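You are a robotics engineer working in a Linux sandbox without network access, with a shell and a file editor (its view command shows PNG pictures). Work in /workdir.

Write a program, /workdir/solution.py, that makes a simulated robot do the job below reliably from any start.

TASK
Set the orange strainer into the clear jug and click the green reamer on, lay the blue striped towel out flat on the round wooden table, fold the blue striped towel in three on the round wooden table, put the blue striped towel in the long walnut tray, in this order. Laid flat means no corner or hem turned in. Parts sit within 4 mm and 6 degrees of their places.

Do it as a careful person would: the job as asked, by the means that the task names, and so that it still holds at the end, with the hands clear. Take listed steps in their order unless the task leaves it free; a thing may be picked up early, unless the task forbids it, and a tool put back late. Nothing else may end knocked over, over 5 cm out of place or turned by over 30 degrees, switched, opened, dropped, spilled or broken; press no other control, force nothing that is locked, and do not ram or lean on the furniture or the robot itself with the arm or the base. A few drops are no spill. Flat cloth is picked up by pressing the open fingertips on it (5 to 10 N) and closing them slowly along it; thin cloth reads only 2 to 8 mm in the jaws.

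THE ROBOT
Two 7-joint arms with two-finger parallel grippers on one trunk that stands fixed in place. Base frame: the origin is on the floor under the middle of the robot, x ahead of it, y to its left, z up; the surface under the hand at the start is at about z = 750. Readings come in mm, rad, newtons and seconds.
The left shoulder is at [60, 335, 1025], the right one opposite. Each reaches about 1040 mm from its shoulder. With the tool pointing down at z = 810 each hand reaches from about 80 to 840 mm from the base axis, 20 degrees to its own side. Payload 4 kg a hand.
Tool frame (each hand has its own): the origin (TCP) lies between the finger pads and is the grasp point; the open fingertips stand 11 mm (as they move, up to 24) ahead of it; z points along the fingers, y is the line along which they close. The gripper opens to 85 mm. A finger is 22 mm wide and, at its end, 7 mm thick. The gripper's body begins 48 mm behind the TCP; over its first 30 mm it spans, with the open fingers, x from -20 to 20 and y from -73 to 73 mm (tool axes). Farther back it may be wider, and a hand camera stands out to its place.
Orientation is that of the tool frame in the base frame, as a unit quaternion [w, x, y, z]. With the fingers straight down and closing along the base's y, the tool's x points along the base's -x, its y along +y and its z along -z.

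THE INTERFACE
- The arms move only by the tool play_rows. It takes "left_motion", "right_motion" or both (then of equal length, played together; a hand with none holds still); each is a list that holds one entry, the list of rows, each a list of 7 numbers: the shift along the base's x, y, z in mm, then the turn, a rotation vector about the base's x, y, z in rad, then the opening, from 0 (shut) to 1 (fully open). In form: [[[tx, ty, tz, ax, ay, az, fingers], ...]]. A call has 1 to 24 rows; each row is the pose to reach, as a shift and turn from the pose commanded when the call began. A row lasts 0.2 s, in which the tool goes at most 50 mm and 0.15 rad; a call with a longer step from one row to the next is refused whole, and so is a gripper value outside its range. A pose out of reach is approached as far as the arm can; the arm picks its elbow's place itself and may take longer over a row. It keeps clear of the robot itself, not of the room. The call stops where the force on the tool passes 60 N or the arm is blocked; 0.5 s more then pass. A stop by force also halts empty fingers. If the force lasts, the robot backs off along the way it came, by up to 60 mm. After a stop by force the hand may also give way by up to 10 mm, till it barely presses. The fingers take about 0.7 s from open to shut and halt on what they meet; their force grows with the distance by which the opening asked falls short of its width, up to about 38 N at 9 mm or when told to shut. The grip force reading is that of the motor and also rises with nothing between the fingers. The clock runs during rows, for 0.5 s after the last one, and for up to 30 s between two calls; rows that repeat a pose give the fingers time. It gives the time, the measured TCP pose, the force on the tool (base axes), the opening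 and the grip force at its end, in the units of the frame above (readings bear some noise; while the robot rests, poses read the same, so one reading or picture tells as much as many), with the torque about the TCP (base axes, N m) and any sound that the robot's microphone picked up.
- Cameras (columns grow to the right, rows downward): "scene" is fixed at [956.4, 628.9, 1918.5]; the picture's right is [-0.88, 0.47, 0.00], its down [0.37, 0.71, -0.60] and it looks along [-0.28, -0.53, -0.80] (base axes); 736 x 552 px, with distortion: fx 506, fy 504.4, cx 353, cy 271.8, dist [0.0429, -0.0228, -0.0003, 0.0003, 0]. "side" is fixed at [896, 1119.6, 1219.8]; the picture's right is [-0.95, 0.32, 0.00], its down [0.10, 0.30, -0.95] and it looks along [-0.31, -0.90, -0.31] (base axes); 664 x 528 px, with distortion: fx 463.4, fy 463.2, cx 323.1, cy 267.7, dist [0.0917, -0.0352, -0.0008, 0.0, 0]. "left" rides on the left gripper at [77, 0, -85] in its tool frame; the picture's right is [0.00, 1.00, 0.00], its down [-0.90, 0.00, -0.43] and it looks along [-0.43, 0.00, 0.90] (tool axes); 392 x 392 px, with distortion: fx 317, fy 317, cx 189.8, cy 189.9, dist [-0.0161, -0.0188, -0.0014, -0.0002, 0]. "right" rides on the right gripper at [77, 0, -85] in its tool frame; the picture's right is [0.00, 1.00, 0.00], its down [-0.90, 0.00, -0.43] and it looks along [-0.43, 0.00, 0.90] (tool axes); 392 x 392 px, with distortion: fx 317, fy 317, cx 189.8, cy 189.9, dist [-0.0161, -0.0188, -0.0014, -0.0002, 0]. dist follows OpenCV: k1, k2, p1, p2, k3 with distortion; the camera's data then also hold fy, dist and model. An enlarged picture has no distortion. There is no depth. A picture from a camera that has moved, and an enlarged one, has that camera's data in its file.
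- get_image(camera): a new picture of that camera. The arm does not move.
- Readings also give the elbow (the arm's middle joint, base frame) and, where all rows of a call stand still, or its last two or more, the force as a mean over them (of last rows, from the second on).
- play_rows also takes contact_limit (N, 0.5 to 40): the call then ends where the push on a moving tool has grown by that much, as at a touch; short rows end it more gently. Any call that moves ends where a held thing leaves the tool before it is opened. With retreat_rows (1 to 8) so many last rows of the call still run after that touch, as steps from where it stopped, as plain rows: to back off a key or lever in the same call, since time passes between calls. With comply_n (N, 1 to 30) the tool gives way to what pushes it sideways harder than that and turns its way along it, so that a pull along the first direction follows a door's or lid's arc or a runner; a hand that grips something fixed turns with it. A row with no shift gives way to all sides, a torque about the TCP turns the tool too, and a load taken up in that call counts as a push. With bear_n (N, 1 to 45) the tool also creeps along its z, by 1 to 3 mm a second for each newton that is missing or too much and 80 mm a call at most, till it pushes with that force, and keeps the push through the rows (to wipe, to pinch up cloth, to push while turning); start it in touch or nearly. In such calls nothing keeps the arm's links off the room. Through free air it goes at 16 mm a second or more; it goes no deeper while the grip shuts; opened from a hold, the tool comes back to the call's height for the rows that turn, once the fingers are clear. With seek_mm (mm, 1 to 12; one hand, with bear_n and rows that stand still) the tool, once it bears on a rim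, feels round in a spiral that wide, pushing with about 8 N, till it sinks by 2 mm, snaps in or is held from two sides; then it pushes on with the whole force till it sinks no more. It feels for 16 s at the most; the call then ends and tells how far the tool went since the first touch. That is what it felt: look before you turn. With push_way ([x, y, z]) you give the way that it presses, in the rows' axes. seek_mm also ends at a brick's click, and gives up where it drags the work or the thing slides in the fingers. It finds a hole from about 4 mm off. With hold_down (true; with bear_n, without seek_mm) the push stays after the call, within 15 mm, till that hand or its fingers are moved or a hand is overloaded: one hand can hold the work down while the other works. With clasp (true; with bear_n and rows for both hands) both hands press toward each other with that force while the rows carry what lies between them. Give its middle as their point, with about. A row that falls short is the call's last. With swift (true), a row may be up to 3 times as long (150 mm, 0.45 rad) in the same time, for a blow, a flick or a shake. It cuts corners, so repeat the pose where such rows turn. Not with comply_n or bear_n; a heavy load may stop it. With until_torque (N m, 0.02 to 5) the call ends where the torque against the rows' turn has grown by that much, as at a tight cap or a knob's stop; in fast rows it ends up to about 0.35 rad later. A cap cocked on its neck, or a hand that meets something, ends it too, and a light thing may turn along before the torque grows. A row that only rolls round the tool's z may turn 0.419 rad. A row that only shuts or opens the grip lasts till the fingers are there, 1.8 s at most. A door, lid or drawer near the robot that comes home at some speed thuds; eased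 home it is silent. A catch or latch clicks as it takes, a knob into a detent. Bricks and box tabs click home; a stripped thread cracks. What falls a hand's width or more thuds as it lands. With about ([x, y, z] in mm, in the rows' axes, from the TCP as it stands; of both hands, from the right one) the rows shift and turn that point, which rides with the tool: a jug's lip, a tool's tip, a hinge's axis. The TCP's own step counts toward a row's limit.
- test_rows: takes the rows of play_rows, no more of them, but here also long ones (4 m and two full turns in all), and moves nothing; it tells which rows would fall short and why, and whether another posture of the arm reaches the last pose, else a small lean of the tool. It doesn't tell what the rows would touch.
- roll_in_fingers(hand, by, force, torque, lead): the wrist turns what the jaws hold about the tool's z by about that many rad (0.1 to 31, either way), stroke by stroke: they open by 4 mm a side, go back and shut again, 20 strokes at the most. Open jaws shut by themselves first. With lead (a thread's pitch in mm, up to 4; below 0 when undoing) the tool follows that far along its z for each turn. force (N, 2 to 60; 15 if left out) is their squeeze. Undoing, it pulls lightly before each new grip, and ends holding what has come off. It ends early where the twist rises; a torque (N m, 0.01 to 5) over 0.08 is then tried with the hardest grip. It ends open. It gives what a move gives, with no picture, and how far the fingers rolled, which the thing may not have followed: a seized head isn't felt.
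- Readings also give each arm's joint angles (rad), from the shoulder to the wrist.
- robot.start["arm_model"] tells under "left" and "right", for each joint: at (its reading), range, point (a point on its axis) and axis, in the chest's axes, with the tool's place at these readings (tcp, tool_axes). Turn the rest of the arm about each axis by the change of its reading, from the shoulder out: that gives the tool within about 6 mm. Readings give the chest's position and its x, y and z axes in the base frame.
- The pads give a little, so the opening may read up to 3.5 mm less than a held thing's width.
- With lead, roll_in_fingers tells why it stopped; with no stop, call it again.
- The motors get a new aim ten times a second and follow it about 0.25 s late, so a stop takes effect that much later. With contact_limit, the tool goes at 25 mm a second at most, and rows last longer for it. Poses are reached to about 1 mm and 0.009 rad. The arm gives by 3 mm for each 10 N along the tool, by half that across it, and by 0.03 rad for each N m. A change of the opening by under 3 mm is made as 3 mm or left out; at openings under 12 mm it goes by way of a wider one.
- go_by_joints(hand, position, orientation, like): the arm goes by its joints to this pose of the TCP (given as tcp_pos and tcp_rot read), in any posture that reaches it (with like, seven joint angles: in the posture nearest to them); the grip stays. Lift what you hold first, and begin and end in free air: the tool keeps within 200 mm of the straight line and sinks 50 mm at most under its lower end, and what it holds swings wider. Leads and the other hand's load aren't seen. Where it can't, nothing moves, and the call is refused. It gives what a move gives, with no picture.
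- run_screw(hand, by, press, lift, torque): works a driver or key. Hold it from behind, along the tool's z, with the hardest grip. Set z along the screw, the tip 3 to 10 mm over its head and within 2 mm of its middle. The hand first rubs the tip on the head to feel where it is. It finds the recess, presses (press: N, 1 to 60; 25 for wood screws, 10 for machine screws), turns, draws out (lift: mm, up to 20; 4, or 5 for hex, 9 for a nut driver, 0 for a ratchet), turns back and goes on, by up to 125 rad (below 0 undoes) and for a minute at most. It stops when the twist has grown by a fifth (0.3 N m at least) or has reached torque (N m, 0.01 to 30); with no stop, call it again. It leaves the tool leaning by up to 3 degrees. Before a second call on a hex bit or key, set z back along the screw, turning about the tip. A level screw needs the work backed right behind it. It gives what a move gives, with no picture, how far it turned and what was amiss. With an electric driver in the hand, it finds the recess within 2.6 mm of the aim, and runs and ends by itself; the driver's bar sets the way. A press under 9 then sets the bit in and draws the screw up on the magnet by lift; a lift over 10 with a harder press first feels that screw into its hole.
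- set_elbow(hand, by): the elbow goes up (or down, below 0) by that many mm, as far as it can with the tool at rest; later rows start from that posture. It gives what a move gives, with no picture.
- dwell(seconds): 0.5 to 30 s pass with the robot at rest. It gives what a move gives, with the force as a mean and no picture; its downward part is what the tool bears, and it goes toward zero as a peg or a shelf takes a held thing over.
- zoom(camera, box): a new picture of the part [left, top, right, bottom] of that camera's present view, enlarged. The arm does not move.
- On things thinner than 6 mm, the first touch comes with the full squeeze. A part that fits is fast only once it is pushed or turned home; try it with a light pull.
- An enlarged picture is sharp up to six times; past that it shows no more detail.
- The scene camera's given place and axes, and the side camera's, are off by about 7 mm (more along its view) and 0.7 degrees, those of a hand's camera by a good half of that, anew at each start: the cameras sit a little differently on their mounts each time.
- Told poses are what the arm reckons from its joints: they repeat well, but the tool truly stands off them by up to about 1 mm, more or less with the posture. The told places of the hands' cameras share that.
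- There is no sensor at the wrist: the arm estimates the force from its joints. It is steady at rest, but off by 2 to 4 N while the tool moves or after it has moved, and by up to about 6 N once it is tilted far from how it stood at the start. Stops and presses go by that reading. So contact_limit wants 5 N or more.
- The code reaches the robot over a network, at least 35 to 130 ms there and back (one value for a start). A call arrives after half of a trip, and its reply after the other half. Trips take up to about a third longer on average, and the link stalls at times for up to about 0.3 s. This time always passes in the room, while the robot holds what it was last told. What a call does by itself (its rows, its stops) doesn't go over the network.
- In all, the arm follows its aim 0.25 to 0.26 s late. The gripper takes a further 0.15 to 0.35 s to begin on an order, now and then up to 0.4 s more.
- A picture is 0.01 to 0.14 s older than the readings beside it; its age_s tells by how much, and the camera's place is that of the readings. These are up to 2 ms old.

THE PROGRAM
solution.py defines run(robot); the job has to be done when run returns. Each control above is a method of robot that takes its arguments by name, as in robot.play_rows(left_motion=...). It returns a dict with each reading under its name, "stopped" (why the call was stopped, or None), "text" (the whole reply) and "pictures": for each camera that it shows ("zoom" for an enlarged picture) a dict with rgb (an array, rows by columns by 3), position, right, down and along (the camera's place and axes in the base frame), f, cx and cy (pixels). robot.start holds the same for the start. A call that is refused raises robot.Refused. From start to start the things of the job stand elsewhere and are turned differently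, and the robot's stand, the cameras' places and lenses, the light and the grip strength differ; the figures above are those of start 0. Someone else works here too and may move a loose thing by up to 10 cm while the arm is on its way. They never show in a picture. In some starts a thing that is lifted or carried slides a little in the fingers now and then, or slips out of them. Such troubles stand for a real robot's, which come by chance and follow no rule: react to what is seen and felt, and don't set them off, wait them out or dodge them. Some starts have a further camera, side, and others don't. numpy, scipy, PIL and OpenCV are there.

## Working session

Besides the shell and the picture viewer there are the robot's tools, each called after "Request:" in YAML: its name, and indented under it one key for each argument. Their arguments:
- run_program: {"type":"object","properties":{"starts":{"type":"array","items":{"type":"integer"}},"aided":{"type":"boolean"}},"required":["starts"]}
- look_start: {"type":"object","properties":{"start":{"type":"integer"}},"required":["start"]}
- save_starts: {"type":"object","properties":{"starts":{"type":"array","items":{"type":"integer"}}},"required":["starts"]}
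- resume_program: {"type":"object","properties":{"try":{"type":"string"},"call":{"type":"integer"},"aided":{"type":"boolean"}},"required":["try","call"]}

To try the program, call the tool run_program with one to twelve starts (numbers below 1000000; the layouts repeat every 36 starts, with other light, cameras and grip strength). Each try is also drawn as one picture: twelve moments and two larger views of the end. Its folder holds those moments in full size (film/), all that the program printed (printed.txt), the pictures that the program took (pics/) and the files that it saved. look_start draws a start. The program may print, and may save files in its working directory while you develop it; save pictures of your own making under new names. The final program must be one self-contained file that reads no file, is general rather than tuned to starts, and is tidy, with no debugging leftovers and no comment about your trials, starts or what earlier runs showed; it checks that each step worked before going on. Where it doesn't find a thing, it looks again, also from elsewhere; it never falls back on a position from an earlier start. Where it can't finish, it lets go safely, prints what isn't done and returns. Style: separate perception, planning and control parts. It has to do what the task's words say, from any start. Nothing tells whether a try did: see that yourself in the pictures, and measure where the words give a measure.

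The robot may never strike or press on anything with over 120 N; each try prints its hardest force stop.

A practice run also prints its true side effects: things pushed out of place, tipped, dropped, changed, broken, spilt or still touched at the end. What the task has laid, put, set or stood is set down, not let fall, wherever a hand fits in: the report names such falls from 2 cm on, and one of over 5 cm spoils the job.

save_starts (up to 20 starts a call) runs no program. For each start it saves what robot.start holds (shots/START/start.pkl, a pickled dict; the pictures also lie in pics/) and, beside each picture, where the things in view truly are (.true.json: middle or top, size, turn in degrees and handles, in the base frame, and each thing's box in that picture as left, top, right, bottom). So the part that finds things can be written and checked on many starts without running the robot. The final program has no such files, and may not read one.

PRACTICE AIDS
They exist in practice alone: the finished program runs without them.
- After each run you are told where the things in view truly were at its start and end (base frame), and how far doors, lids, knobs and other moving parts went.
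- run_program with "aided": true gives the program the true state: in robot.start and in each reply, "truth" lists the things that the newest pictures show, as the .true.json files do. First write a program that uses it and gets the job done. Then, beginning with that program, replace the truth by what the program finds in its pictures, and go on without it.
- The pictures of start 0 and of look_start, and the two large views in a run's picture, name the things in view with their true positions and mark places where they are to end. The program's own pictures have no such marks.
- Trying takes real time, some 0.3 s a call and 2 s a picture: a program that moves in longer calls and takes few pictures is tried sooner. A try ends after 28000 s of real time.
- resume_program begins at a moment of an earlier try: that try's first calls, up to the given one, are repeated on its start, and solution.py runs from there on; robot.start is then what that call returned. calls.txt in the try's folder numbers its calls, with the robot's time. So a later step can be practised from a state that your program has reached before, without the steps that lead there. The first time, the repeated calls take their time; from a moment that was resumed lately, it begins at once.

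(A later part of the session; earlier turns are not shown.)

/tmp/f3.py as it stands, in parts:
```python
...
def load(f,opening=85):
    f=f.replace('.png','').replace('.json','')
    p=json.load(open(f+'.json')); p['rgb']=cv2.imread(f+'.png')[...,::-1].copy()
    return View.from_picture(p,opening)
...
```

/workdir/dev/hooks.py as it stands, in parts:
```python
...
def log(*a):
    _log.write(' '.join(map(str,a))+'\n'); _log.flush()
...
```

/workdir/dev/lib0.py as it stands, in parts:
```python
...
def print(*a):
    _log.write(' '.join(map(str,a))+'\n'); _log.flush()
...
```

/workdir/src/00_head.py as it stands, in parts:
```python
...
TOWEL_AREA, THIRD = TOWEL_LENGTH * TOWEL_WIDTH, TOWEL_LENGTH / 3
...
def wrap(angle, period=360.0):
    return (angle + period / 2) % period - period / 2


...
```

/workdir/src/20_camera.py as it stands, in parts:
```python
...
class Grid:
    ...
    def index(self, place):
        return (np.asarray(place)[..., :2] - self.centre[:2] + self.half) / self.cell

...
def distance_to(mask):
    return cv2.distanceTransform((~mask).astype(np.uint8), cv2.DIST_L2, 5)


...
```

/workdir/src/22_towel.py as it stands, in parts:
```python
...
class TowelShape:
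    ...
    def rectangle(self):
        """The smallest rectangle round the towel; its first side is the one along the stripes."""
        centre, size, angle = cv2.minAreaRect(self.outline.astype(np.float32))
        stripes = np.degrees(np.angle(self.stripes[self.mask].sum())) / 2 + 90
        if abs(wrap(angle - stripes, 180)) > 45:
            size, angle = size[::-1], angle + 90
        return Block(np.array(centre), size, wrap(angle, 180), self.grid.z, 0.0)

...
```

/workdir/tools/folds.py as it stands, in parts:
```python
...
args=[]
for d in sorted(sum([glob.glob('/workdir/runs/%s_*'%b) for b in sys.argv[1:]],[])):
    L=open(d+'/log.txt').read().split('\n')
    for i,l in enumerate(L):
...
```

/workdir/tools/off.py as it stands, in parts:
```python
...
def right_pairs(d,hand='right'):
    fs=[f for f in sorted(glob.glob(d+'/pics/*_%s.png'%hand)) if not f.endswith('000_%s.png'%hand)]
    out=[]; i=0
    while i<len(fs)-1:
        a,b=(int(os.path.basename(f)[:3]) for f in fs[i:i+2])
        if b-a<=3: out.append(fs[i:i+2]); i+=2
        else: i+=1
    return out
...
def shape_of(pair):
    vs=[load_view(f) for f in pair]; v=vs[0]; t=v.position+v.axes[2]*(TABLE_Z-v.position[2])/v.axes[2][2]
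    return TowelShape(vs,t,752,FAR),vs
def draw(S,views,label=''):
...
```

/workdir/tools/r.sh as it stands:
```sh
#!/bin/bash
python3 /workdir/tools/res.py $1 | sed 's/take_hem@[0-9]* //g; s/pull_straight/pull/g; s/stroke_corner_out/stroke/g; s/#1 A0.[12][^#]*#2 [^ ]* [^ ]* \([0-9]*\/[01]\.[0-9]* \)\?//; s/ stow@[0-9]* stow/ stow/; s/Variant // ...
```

View /workdir/view/e.jpg

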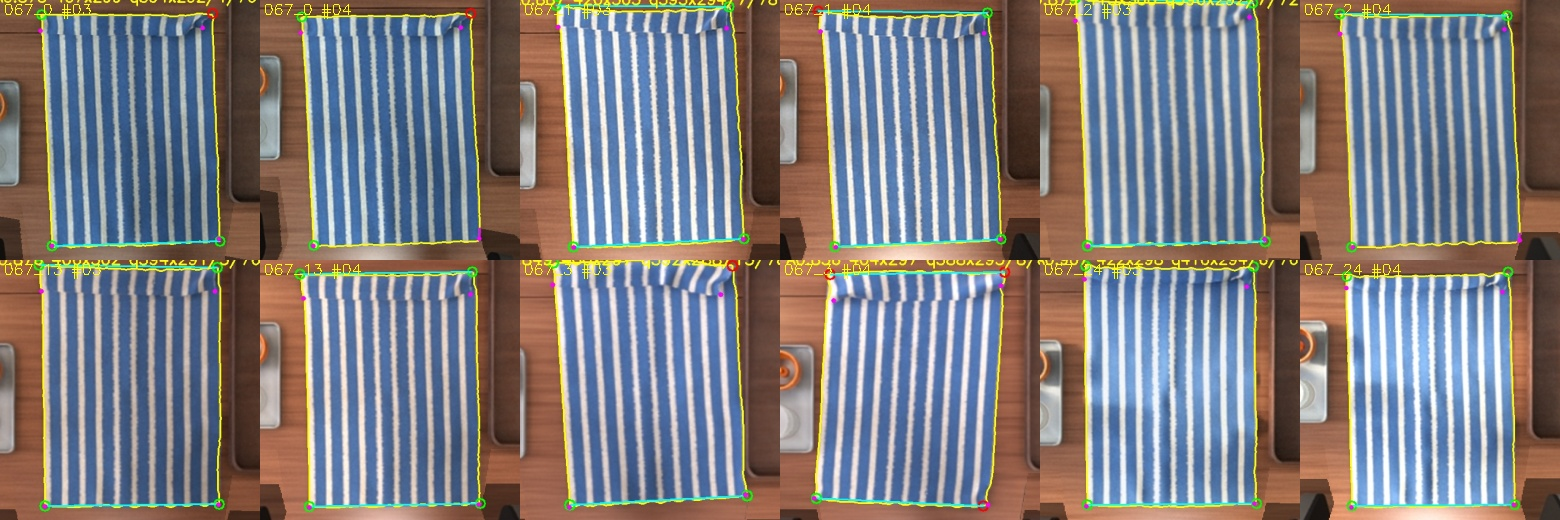

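```bash
cd /workdir; cat tools/off.py; ls runs/066_start1/pics | head -40; cat src/20_camera.py
```

```text
# offline: rebuild shapes from saved pictures.  usage: from off import *
import sys,glob,json,re,os
src=''.join(open(f).read() for f in sorted(glob.glob('/workdir/src/*.py')))
exec(src)
np.set_printoptions(precision=1,suppress=True,linewidth=200)
from PIL import Image
def load_view(png,opening=85.):
    j=json.load(open(png[:-4]+'.json')); j['rgb']=np.array(Image.open(png).convert('RGB')); return View.from_picture(j,opening)
def right_pairs(d,hand='right'):
    fs=[f for f in sorted(glob.glob(d+'/pics/*_%s.png'%hand)) if not f.endswith('000_%s.png'%hand)]
    out=[]; i=0
    while i<len(fs)-1:
        a,b=(int(os.path.basename(f)[:3]) for f in fs[i:i+2])
        if b-a<=3: out.append(fs[i:i+2]); i+=2
        else: i+=1
    return out
FAR=Block(vec(0,2000),(10,10),0,0)
def shape_of(pair):
    vs=[load_view(f) for f in pair]; v=vs[0]; t=v.position+v.axes[2]*(TABLE_Z-v.position[2])/v.axes[2][2]
    return TowelShape(vs,t,752,FAR),vs
def draw(S,views,label=''):
    im,seen=S.grid.draw(views[0]); im2,seen2=S.grid.draw(views[-1]); im[~seen]=im2[~seen]; seen=seen|seen2
    im=(np.clip(im,0,255)*(0.5+0.5*seen[...,None])).astype(np.uint8)
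    px=lambda p:tuple(int(round(v)) for v in np.clip(S.grid.index(p),0,900)[::-1])
    for p,c in zip(S.outline,S.cut): cv2.circle(im,px(p),1,(255,0,255) if c else (255,255,0),-1)
    for c in S.corners: cv2.circle(im,px(c.place),8,(0,255,0) if c.hemmed else (255,0,0),2)
    for h in S.hems(): cv2.line(im,px(h.left),px(h.right),(0,255,255),3)
    im=np.ascontiguousarray(im[110:-110,200:-200][::-1,::-1]); cv2.putText(im,label+' '+str([int(h.length) for h in S.hems()]),(5,30),0,0.85,(255,255,0),2)
    return im[...,::-1]
def sheet(ims,cols,scale,out='/workdir/view/m.png'):
    ims=[cv2.resize(i,None,fx=scale,fy=scale,interpolation=cv2.INTER_AREA) for i in ims]
    while len(ims)%cols: ims.append(np.zeros_like(ims[0]))
    cv2.imwrite(out,np.vstack([np.hstack(ims[i:i+cols]) for i in range(0,len(ims),cols)]))
def table_of(d):
    return None
000_left.json
000_left.png
000_right.json
000_right.png
000_scene.json
000_scene.png
000_side.json
000_side.png
007_right.json
007_right.png
010_right.json
010_right.png
014_right.json
014_right.png
016_right.json
016_right.png
019_right.json
019_right.png
022_right.json
022_right.png
024_right.json
024_right.png
040_right.json
040_right.png
042_right.json
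042_right.png
067_right.json
067_right.png
069_right.json
069_right.png
088_right.json
088_right.png
090_right.json
090_right.png
104_right.json
104_right.png
112_right.json
112_right.png
115_right.json
115_right.png
# ======================================================================================
# Perception
# ======================================================================================

@dataclass
class View:
    """A picture of a hand camera with that camera's place and lens."""
    rgb: np.ndarray
    position: np.ndarray
    axes: np.ndarray
    focal: np.ndarray
    middle: np.ndarray
    distortion: np.ndarray
    opening: float

    @staticmethod
    def from_picture(picture, opening):
        axes = np.array([picture["right"], picture["down"], picture["along"]], float)
        return View(np.asarray(picture["rgb"]), np.array(picture["position"], float), axes,
                    vec(picture["f"], picture.get("fy", picture["f"])), vec(picture["cx"], picture["cy"]),
                    np.array(picture.get("dist", np.zeros(5)), float), opening)

    def remounted(self, error):
        """The same view with the camera shifted (mm) and turned (degrees) in its own axes."""
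        turn = Rotation.from_rotvec(np.radians(error[3:])).as_matrix()
        return replace(self, position=self.position + error[:3] @ self.axes, axes=turn.T @ self.axes)

    def to_pixels(self, local):
        depth = np.maximum(local[..., 2], 1.0)
        x, y = np.clip(local[..., 0] / depth, -1.2, 1.2), np.clip(local[..., 1] / depth, -1.2, 1.2)
        k1, k2, p1, p2, k3 = self.distortion
        r2 = x * x + y * y
        gain = 1 + r2 * (k1 + r2 * (k2 + r2 * k3))
        bent = np.stack([x * gain + 2 * p1 * x * y + p2 * (r2 + 2 * x * x),
                         y * gain + p1 * (r2 + 2 * y * y) + 2 * p2 * x * y], axis=-1)
        return bent * self.focal + self.middle

    def project(self, points):
        return self.to_pixels((points - self.position) @ self.axes.T)

    def shows(self, points):
        columns, rows = self.project(points).T
        return map_coordinates(self.free_pixels(), [rows, columns], order=0).all()

    def free_pixels(self):
        """Mask of the pixels that the hand's own fingers leave free."""
        free = np.full(self.rgb.shape[:2], 255, np.uint8)
        right = vec(0, 1, 0)
        axes = np.array([right, np.cross(CAMERA_AXIS, right), CAMERA_AXIS])
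        half, tip = self.opening / 2, fingertip_reach(self.opening)
        sections = ((tip + 3, 14, -3, 10), (tip - 38, 14, -3, 16), (-48, 22, -3, 34))
        for side in (-1, 1):
            points = np.array([(x, side * (half + y), z) for z, width, inner, outer in sections
                               for x in (-width, width) for y in (inner, outer)])
            pixels = self.to_pixels((points - CAMERA_PLACE) @ axes.T)
            cv2.fillConvexPoly(free, cv2.convexHull(pixels.astype(np.int32)), 0)
        return free


def fingertip_reach(opening):
    """How far the fingertips stand ahead of the TCP at an opening."""
    return np.interp(opening, [0, 20, 40, 60, 75, 85], [24.3, 23.8, 22.0, 18.6, 14.7, 11.0])


@dataclass
class Grid:
    """A square raster on a level plane; its rows run along x and its columns along y."""
    centre: np.ndarray
    half: float
    cell: float
    z: float

    def place(self, index):
        return np.asarray(index, float) * self.cell + self.centre[:2] - self.half

    def index(self, place):
        return (np.asarray(place)[..., :2] - self.centre[:2] + self.half) / self.cell

    def places(self):
        count = int(2 * self.half / self.cell) + 1
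        return self.place(np.moveaxis(np.indices((count, count)), 0, -1))

    def sample(self, raster, places):
        return map_coordinates(raster, np.moveaxis(self.index(places), -1, 0), order=1, mode="nearest")

    def draw(self, view):
        """The view as seen from straight above, and the mask of the cells that it shows."""
        places = self.places()
        pixels = view.project(np.dstack([places, np.full(places.shape[:2], self.z)])).astype(np.float32)
        image = cv2.remap(view.rgb, pixels, None, cv2.INTER_CUBIC, borderMode=cv2.BORDER_REPLICATE)
        shown = cv2.remap(view.free_pixels(), pixels, None, cv2.INTER_LINEAR) == 255
        return image.astype(np.float32), shown


def blur(raster, sigma):
    return cv2.GaussianBlur(raster.astype(np.float32), (0, 0), sigma)


def distance_to(mask):
    return cv2.distanceTransform((~mask).astype(np.uint8), cv2.DIST_L2, 5)


def largest_patch(mask):
    count, labels, stats, _ = cv2.connectedComponentsWithStats(mask.astype(np.uint8))
    return labels == 1 + np.argmax(stats[1:, cv2.CC_STAT_AREA]) if count > 1 else mask


def gradient(channel):
    """Complex gradient of a raster: the real part along x, the imaginary part along y."""
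    along_x, along_y = np.gradient(channel, axis=(0, 1))
    return along_x + 1j * along_y
```

```bash
cd /workdir; cat > tools/tidy.py <<'E'
import sys; sys.path.insert(0,'/workdir/tools')
from off import *
import pickle
out=[]
for d in sorted(sum([glob.glob('/workdir/runs/%s_*'%b) for b in sys.argv[1:]],[])):
    if not os.path.exists(d+'/log.txt') or '>> fold' not in open(d+'/log.txt').read(): continue
    for pair in right_pairs(d)[::-1][:4]:
        try: S,vs=shape_of(pair)
        except Exception as e: continue
        r=S.rectangle()
        if S.cut.any() or not(0.25<S.area/TOWEL_AREA<0.45) or r.size[1]<255: continue
        inner=distance_to(~S.mask)>8
        a=np.degrees(np.angle(S.stripes[inner]))/2+90; miss=np.abs(wrap(a-r.angle,180))
        im,seen=S.grid.draw(vs[0]); c=S.grid.index(r.centre)
        M=cv2.getRotationMatrix2D((float(c[1]),float(c[0])),-r.angle,1); M[:,2]+=np.array([180,120])-c[::-1]
        t=cv2.warpAffine(np.clip(im,0,255).astype(np.uint8),M,(360,240))[...,::-1].copy()
        out.append(dict(tag=d.split('/')[-1].replace('start','')+':'+os.path.basename(pair[0])[:3],size=r.size,area=S.area,d15=(miss>15).mean(),d25=(miss>25).mean(),im=t))
pickle.dump(out,open('/workdir/view/tidy.pkl','wb')); print(len(out))
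E
time python3 tools/tidy.py 057 058 059 060 061 066
python3 - <<'E'
import pickle,cv2,numpy as np
o=pickle.load(open('/workdir/view/tidy.pkl','rb')); o.sort(key=lambda e:-e['d15'])
print([(round(e['d15'],2),round(e['d25'],2)) for e in o])
ims=[]
for e in o[:30]:
    t=cv2.resize(e['im'],(300,200),interpolation=cv2.INTER_AREA); cv2.putText(t,'%s %.2f %.2f %dx%d'%(e['tag'],e['d15'],e['d25'],*e['size']),(2,12),0,0.45,(0,255,255),1); ims.append(t)
while len(ims)%5: ims.append(ims[0]*0)
cv2.imwrite('/workdir/view/e.jpg',np.vstack([np.hstack(ims[i:i+5]) for i in range(0,len(ims),5)]))
E
```

```text
82
[(np.float64(0.94), np.float64(0.78)), (np.float64(0.41), np.float64(0.3)), (np.float64(0.38), np.float64(0.22)), (np.float64(0.34), np.float64(0.13)), (np.float64(0.17), np.float64(0.04)), (np.float64(0.14), np.float64(0.06)), (np.float64(0.13), np.float64(0.06)), (np.float64(0.1), np.float64(0.03)), (np.float64(0.09), np.float64(0.04)), (np.float64(0.09), np.float64(0.06)), (np.float64(0.08), np.float64(0.06)), (np.float64(0.07), np.float64(0.0)), (np.float64(0.07), np.float64(0.02)), (np.float64(0.06), np.float64(0.03)), (np.float64(0.05), np.float64(0.01)), (np.float64(0.05), np.float64(0.05)), (np.float64(0.04), np.float64(0.02)), (np.float64(0.03), np.float64(0.0)), (np.float64(0.03), np.float64(0.0)), (np.float64(0.03), np.float64(0.0)), (np.float64(0.03), np.float64(0.0)), (np.float64(0.02), np.float64(0.0)), (np.float64(0.02), np.float64(0.0)), (np.float64(0.02), np.float64(0.01)), (np.float64(0.02), np.float64(0.0)), (np.float64(0.01), np.float64(0.0)), (np.float64(0.01), np.float64(0.0)), (np.float64(0.01), np.float64(0.0)), (np.float64(0.01), np.float64(0.0)), (np.float64(0.01), np.float64(0.0)), (np.float64(0.01), np.float64(0.0)), (np.float64(0.01), np.float64(0.01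)), (np.float64(0.01), np.float64(0.0)), (np.float64(0.01), np.float64(0.0)), (np.float64(0.01), np.float64(0.0)), (np.float64(0.01), np.float64(0.0)), (np.float64(0.0), np.float64(0.0)), (np.float64(0.0), np.float64(0.0)), (np.float64(0.0), np.float64(0.0)), (np.float64(0.0), np.float64(0.0)), (np.float64(0.0), np.float64(0.0)), (np.float64(0.0), np.float64(0.0)), (np.float64(0.0), np.float64(0.0)), (np.float64(0.0), np.float64(0.0)), (np.float64(0.0), np.float64(0.0)), (np.float64(0.0), np.float64(0.0)), (np.float64(0.0), np.float64(0.0)), (np.float64(0.0), np.float64(0.0)), (np.float64(0.0), np.float64(0.0)), (np.float64(0.0), np.float64(0.0)), (np.float64(0.0), np.float64(0.0)), (np.float64(0.0), np.float64(0.0)), (np.float64(0.0), np.float64(0.0)), (np.float64(0.0), np.float64(0.0)), (np.float64(0.0), np.float64(0.0)), (np.float64(0.0), np.float64(0.0)), (np.float64(0.0), np.float64(0.0)), (np.float64(0.0), np.float64(0.0)), (np.float64(0.0), np.float64(0.0)), (np.float64(0.0), np.float64(0.0)), (np.float64(0.0), np.float64(0.0)), (np.float64(0.0), np.float64(0.0)), (np.float64(0.0), np.float64(0.0)), (np.float64(0.0), np.float64(0.0)), (np.float64(0.0), np.float64(0.0)), (np.float64(0.0), np.float64(0.0)), (np.float64(0.0), np.float64(0.0)), (np.float64(0.0), np.float64(0.0)), (np.float64(0.0), np.float64(0.0)), (np.float64(0.0), np.float64(0.0)), (np.float64(0.0), np.float64(0.0)), (np.float64(0.0), np.float64(0.0)), (np.float64(0.0), np.float64(0.0)), (np.float64(0.0), np.float64(0.0)), (np.float64(0.0), np.float64(0.0)), (np.float64(0.0), np.float64(0.0)), (np.float64(0.0), np.float64(0.0)), (np.float64(0.0), np.float64(0.0)), (np.float64(0.0), np.float64(0.0)), (np.float64(0.0), np.float64(0.0)), (np.float64(0.0), np.float64(0.0)), (np.float64(0.0), np.float64(0.0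))]
real	0m41.232s
user	0m42.235s
sys	0m3.293s
```

View /workdir/view/e.jpg

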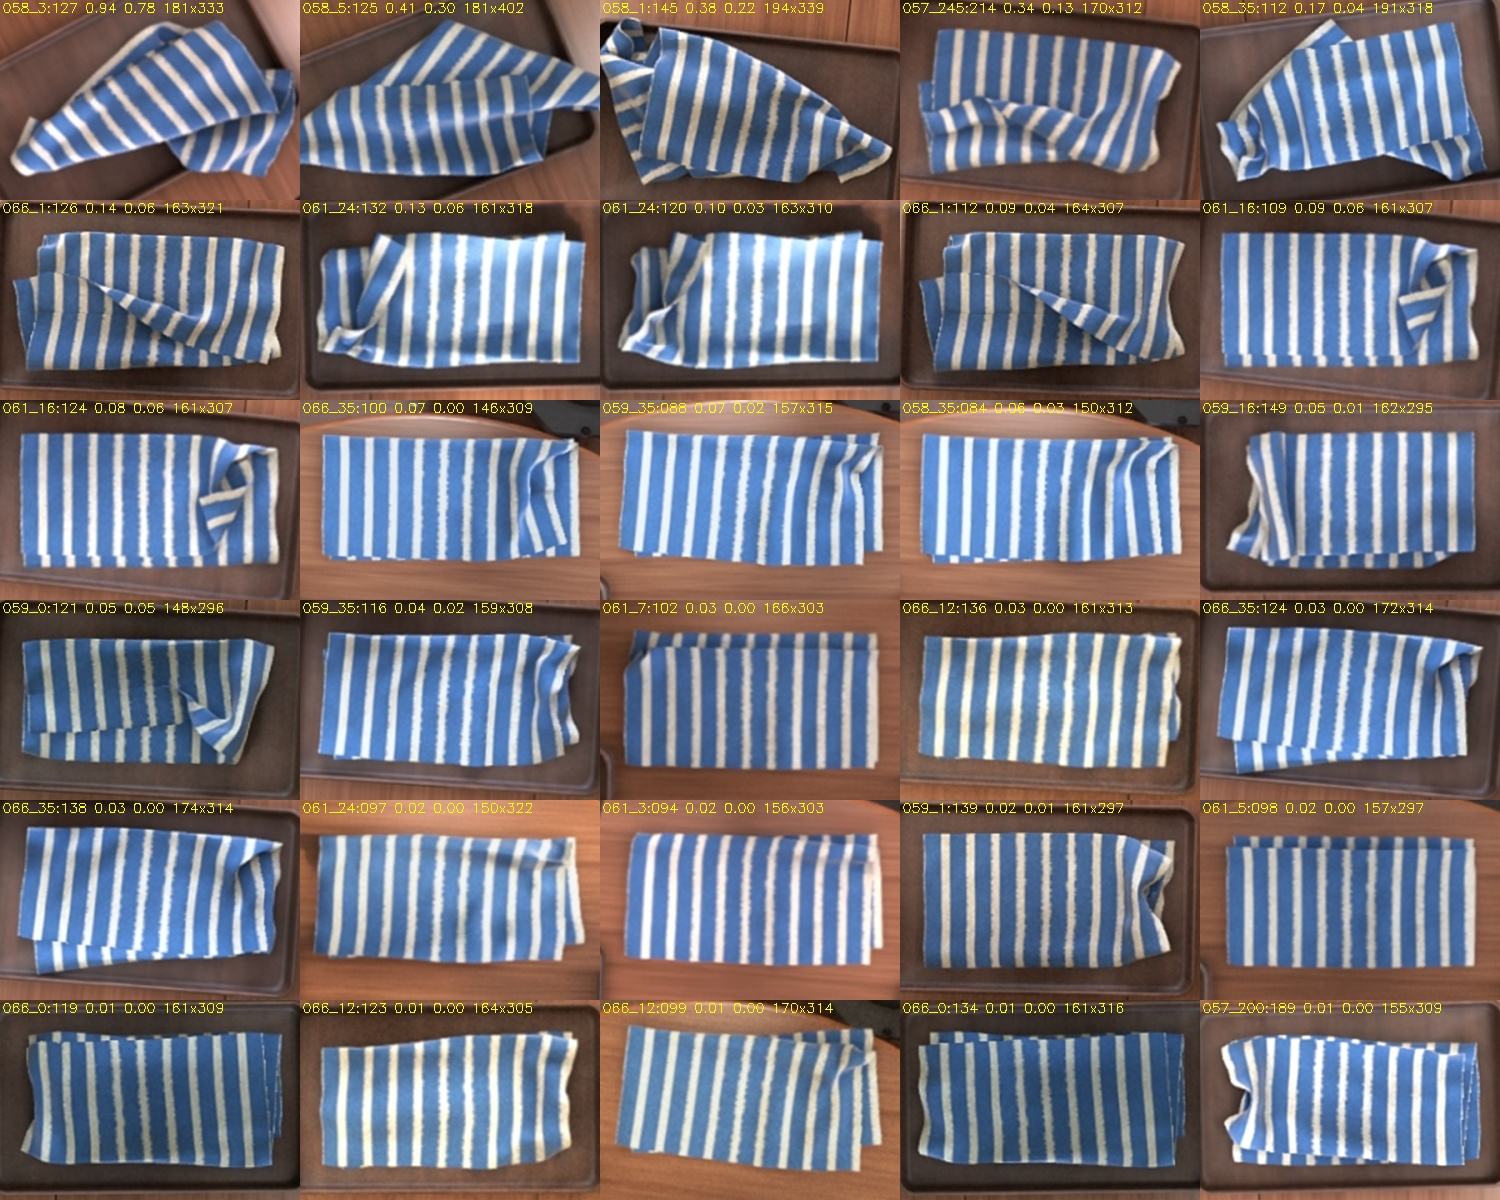

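```bash
cd /workdir; for s in 0 1 7 12 35; do grep -B9 -A4 "^Pat" runs/066_start$s/log.txt | grep -v "^##\|>>" | cut -c1-150 | sed -n '2p;3p;10,12p'; echo; done
```

```text
     90  227.5 n2 | r [ 750.6 -559.5  788.6] F[ 0.2 -0.5  0.6] w4.5 g24 s-18 J-37,58
     91  229.0 n5 | r [ 750.7 -559.6  801.6] F[-0.3 -0.7 -1.8] w62.4 g0 s-17 J-37,57
    101  247.0 n13 | r [ 790.9 -555.8  782.2] F[ 0.9 -0.2  0.1] w50.4 g0 s-26 J-25,73
    102  247.8 n1 | r [ 790.3 -555.6  780.1] F[0.5 0.6 0.9] w50.4 g0 s-27 J-25,73
    103  248.6 n1 | r [ 790.5 -555.7  779.8] F[0.2 0.9 2.8] w50.4 g0 s-27 J-25,73

     83  201.2 n2 | r [ 704.8 -458.5  788.1] F[1.3 1.6 3. ] w6.5 g23 s-14 J-28,51
     84  202.8 n5 | r [ 704.2 -459.1  798.1] F[ 0.5 -1.   0.9] w62.4 g0 s-14 J-28,50
     94  220.8 n13 | r [ 738.9 -451.2  780.3] F[ 0.  -0.3  4.6] w49.9 g0 s-14 J-14,69
     95  221.6 n1 | r [ 739.4 -451.2  779.9] F[-0.1 -1.   6.9] w50.4 g0 s-15 J-14,69
     96  222.7 n2 | r [ 747.6 -451.6  779.9] F[-1.1  0.9  6.5] w50.4 g0 s-15 J-14,71

    104  244.5 n2 | r [ 752.9 -508.3  789. ] F[1.  0.  1.1] w4.1 g43 s9 J-14,54
    105  246.1 n5 | r [ 753.  -508.9  801.5] F[2.  0.1 0. ] w61.9 g0 s11 J-14,53
    115  264.1 n13 | r [ 799.1 -493.   781.5] F[1.8 0.9 2.9] w50.0 g0 s20 J-8,72
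    116  265.1 n2 | r [ 808.7 -492.6  781.1] F[0.6 0.4 3. ] w50.0 g0 s20 J-9,74
    117  266.0 n2 | r [ 809.3 -493.   820.6] F[ 0.4  0.4 -1.4] w49.6 g0 s19 J-9,73

     91  229.0 n2 | r [ 799.6 -657.2  786.9] F[1.2 0.7 2.5] w4.9 g25 s-9 J-35,64
     92  230.6 n5 | r [ 798.8 -657.1  801.9] F[0.4 0.3 0.7] w62.6 g0 s-8 J-35,63
    102  250.5 n13 | r [ 844.  -650.5  782.7] F[1.1 0.5 3.2] w50.4 g0 s-18 J-31,75
    103  251.3 n1 | r [ 843.6 -649.9  781.5] F[1.8 0.2 3.9] w50.4 g0 s-19 J-31,75
    104  252.3 n2 | r [ 853.1 -649.5  781. ] F[-0.4  0.   4.1] w50.4 g0 s-18 J-30,77

     94  226.5 n2 | r [ 798.8 -656.5  787. ] F[-0.9 -1.   3.9] w4.0 g42 s-8 J-34,64
     95  228.1 n5 | r [ 799.1 -657.1  801.4] F[-0.9 -2.2  3.1] w61.9 g0 s-7 J-34,63
    105  247.5 n13 | r [ 842.7 -647.6  782.6] F[ 0.  -1.4  4.1] w50.0 g0 s-18 J-31,74
    106  248.3 n1 | r [ 842.9 -647.7  781.6] F[ 0.  -1.2  5.1] w50.0 g0 s-18 J-31,74
    107  249.1 n1 | r [ 843.2 -647.8  781.1] F[-0.8 -0.9  6.6] w50.0 g0 s-18 J-31,74
```

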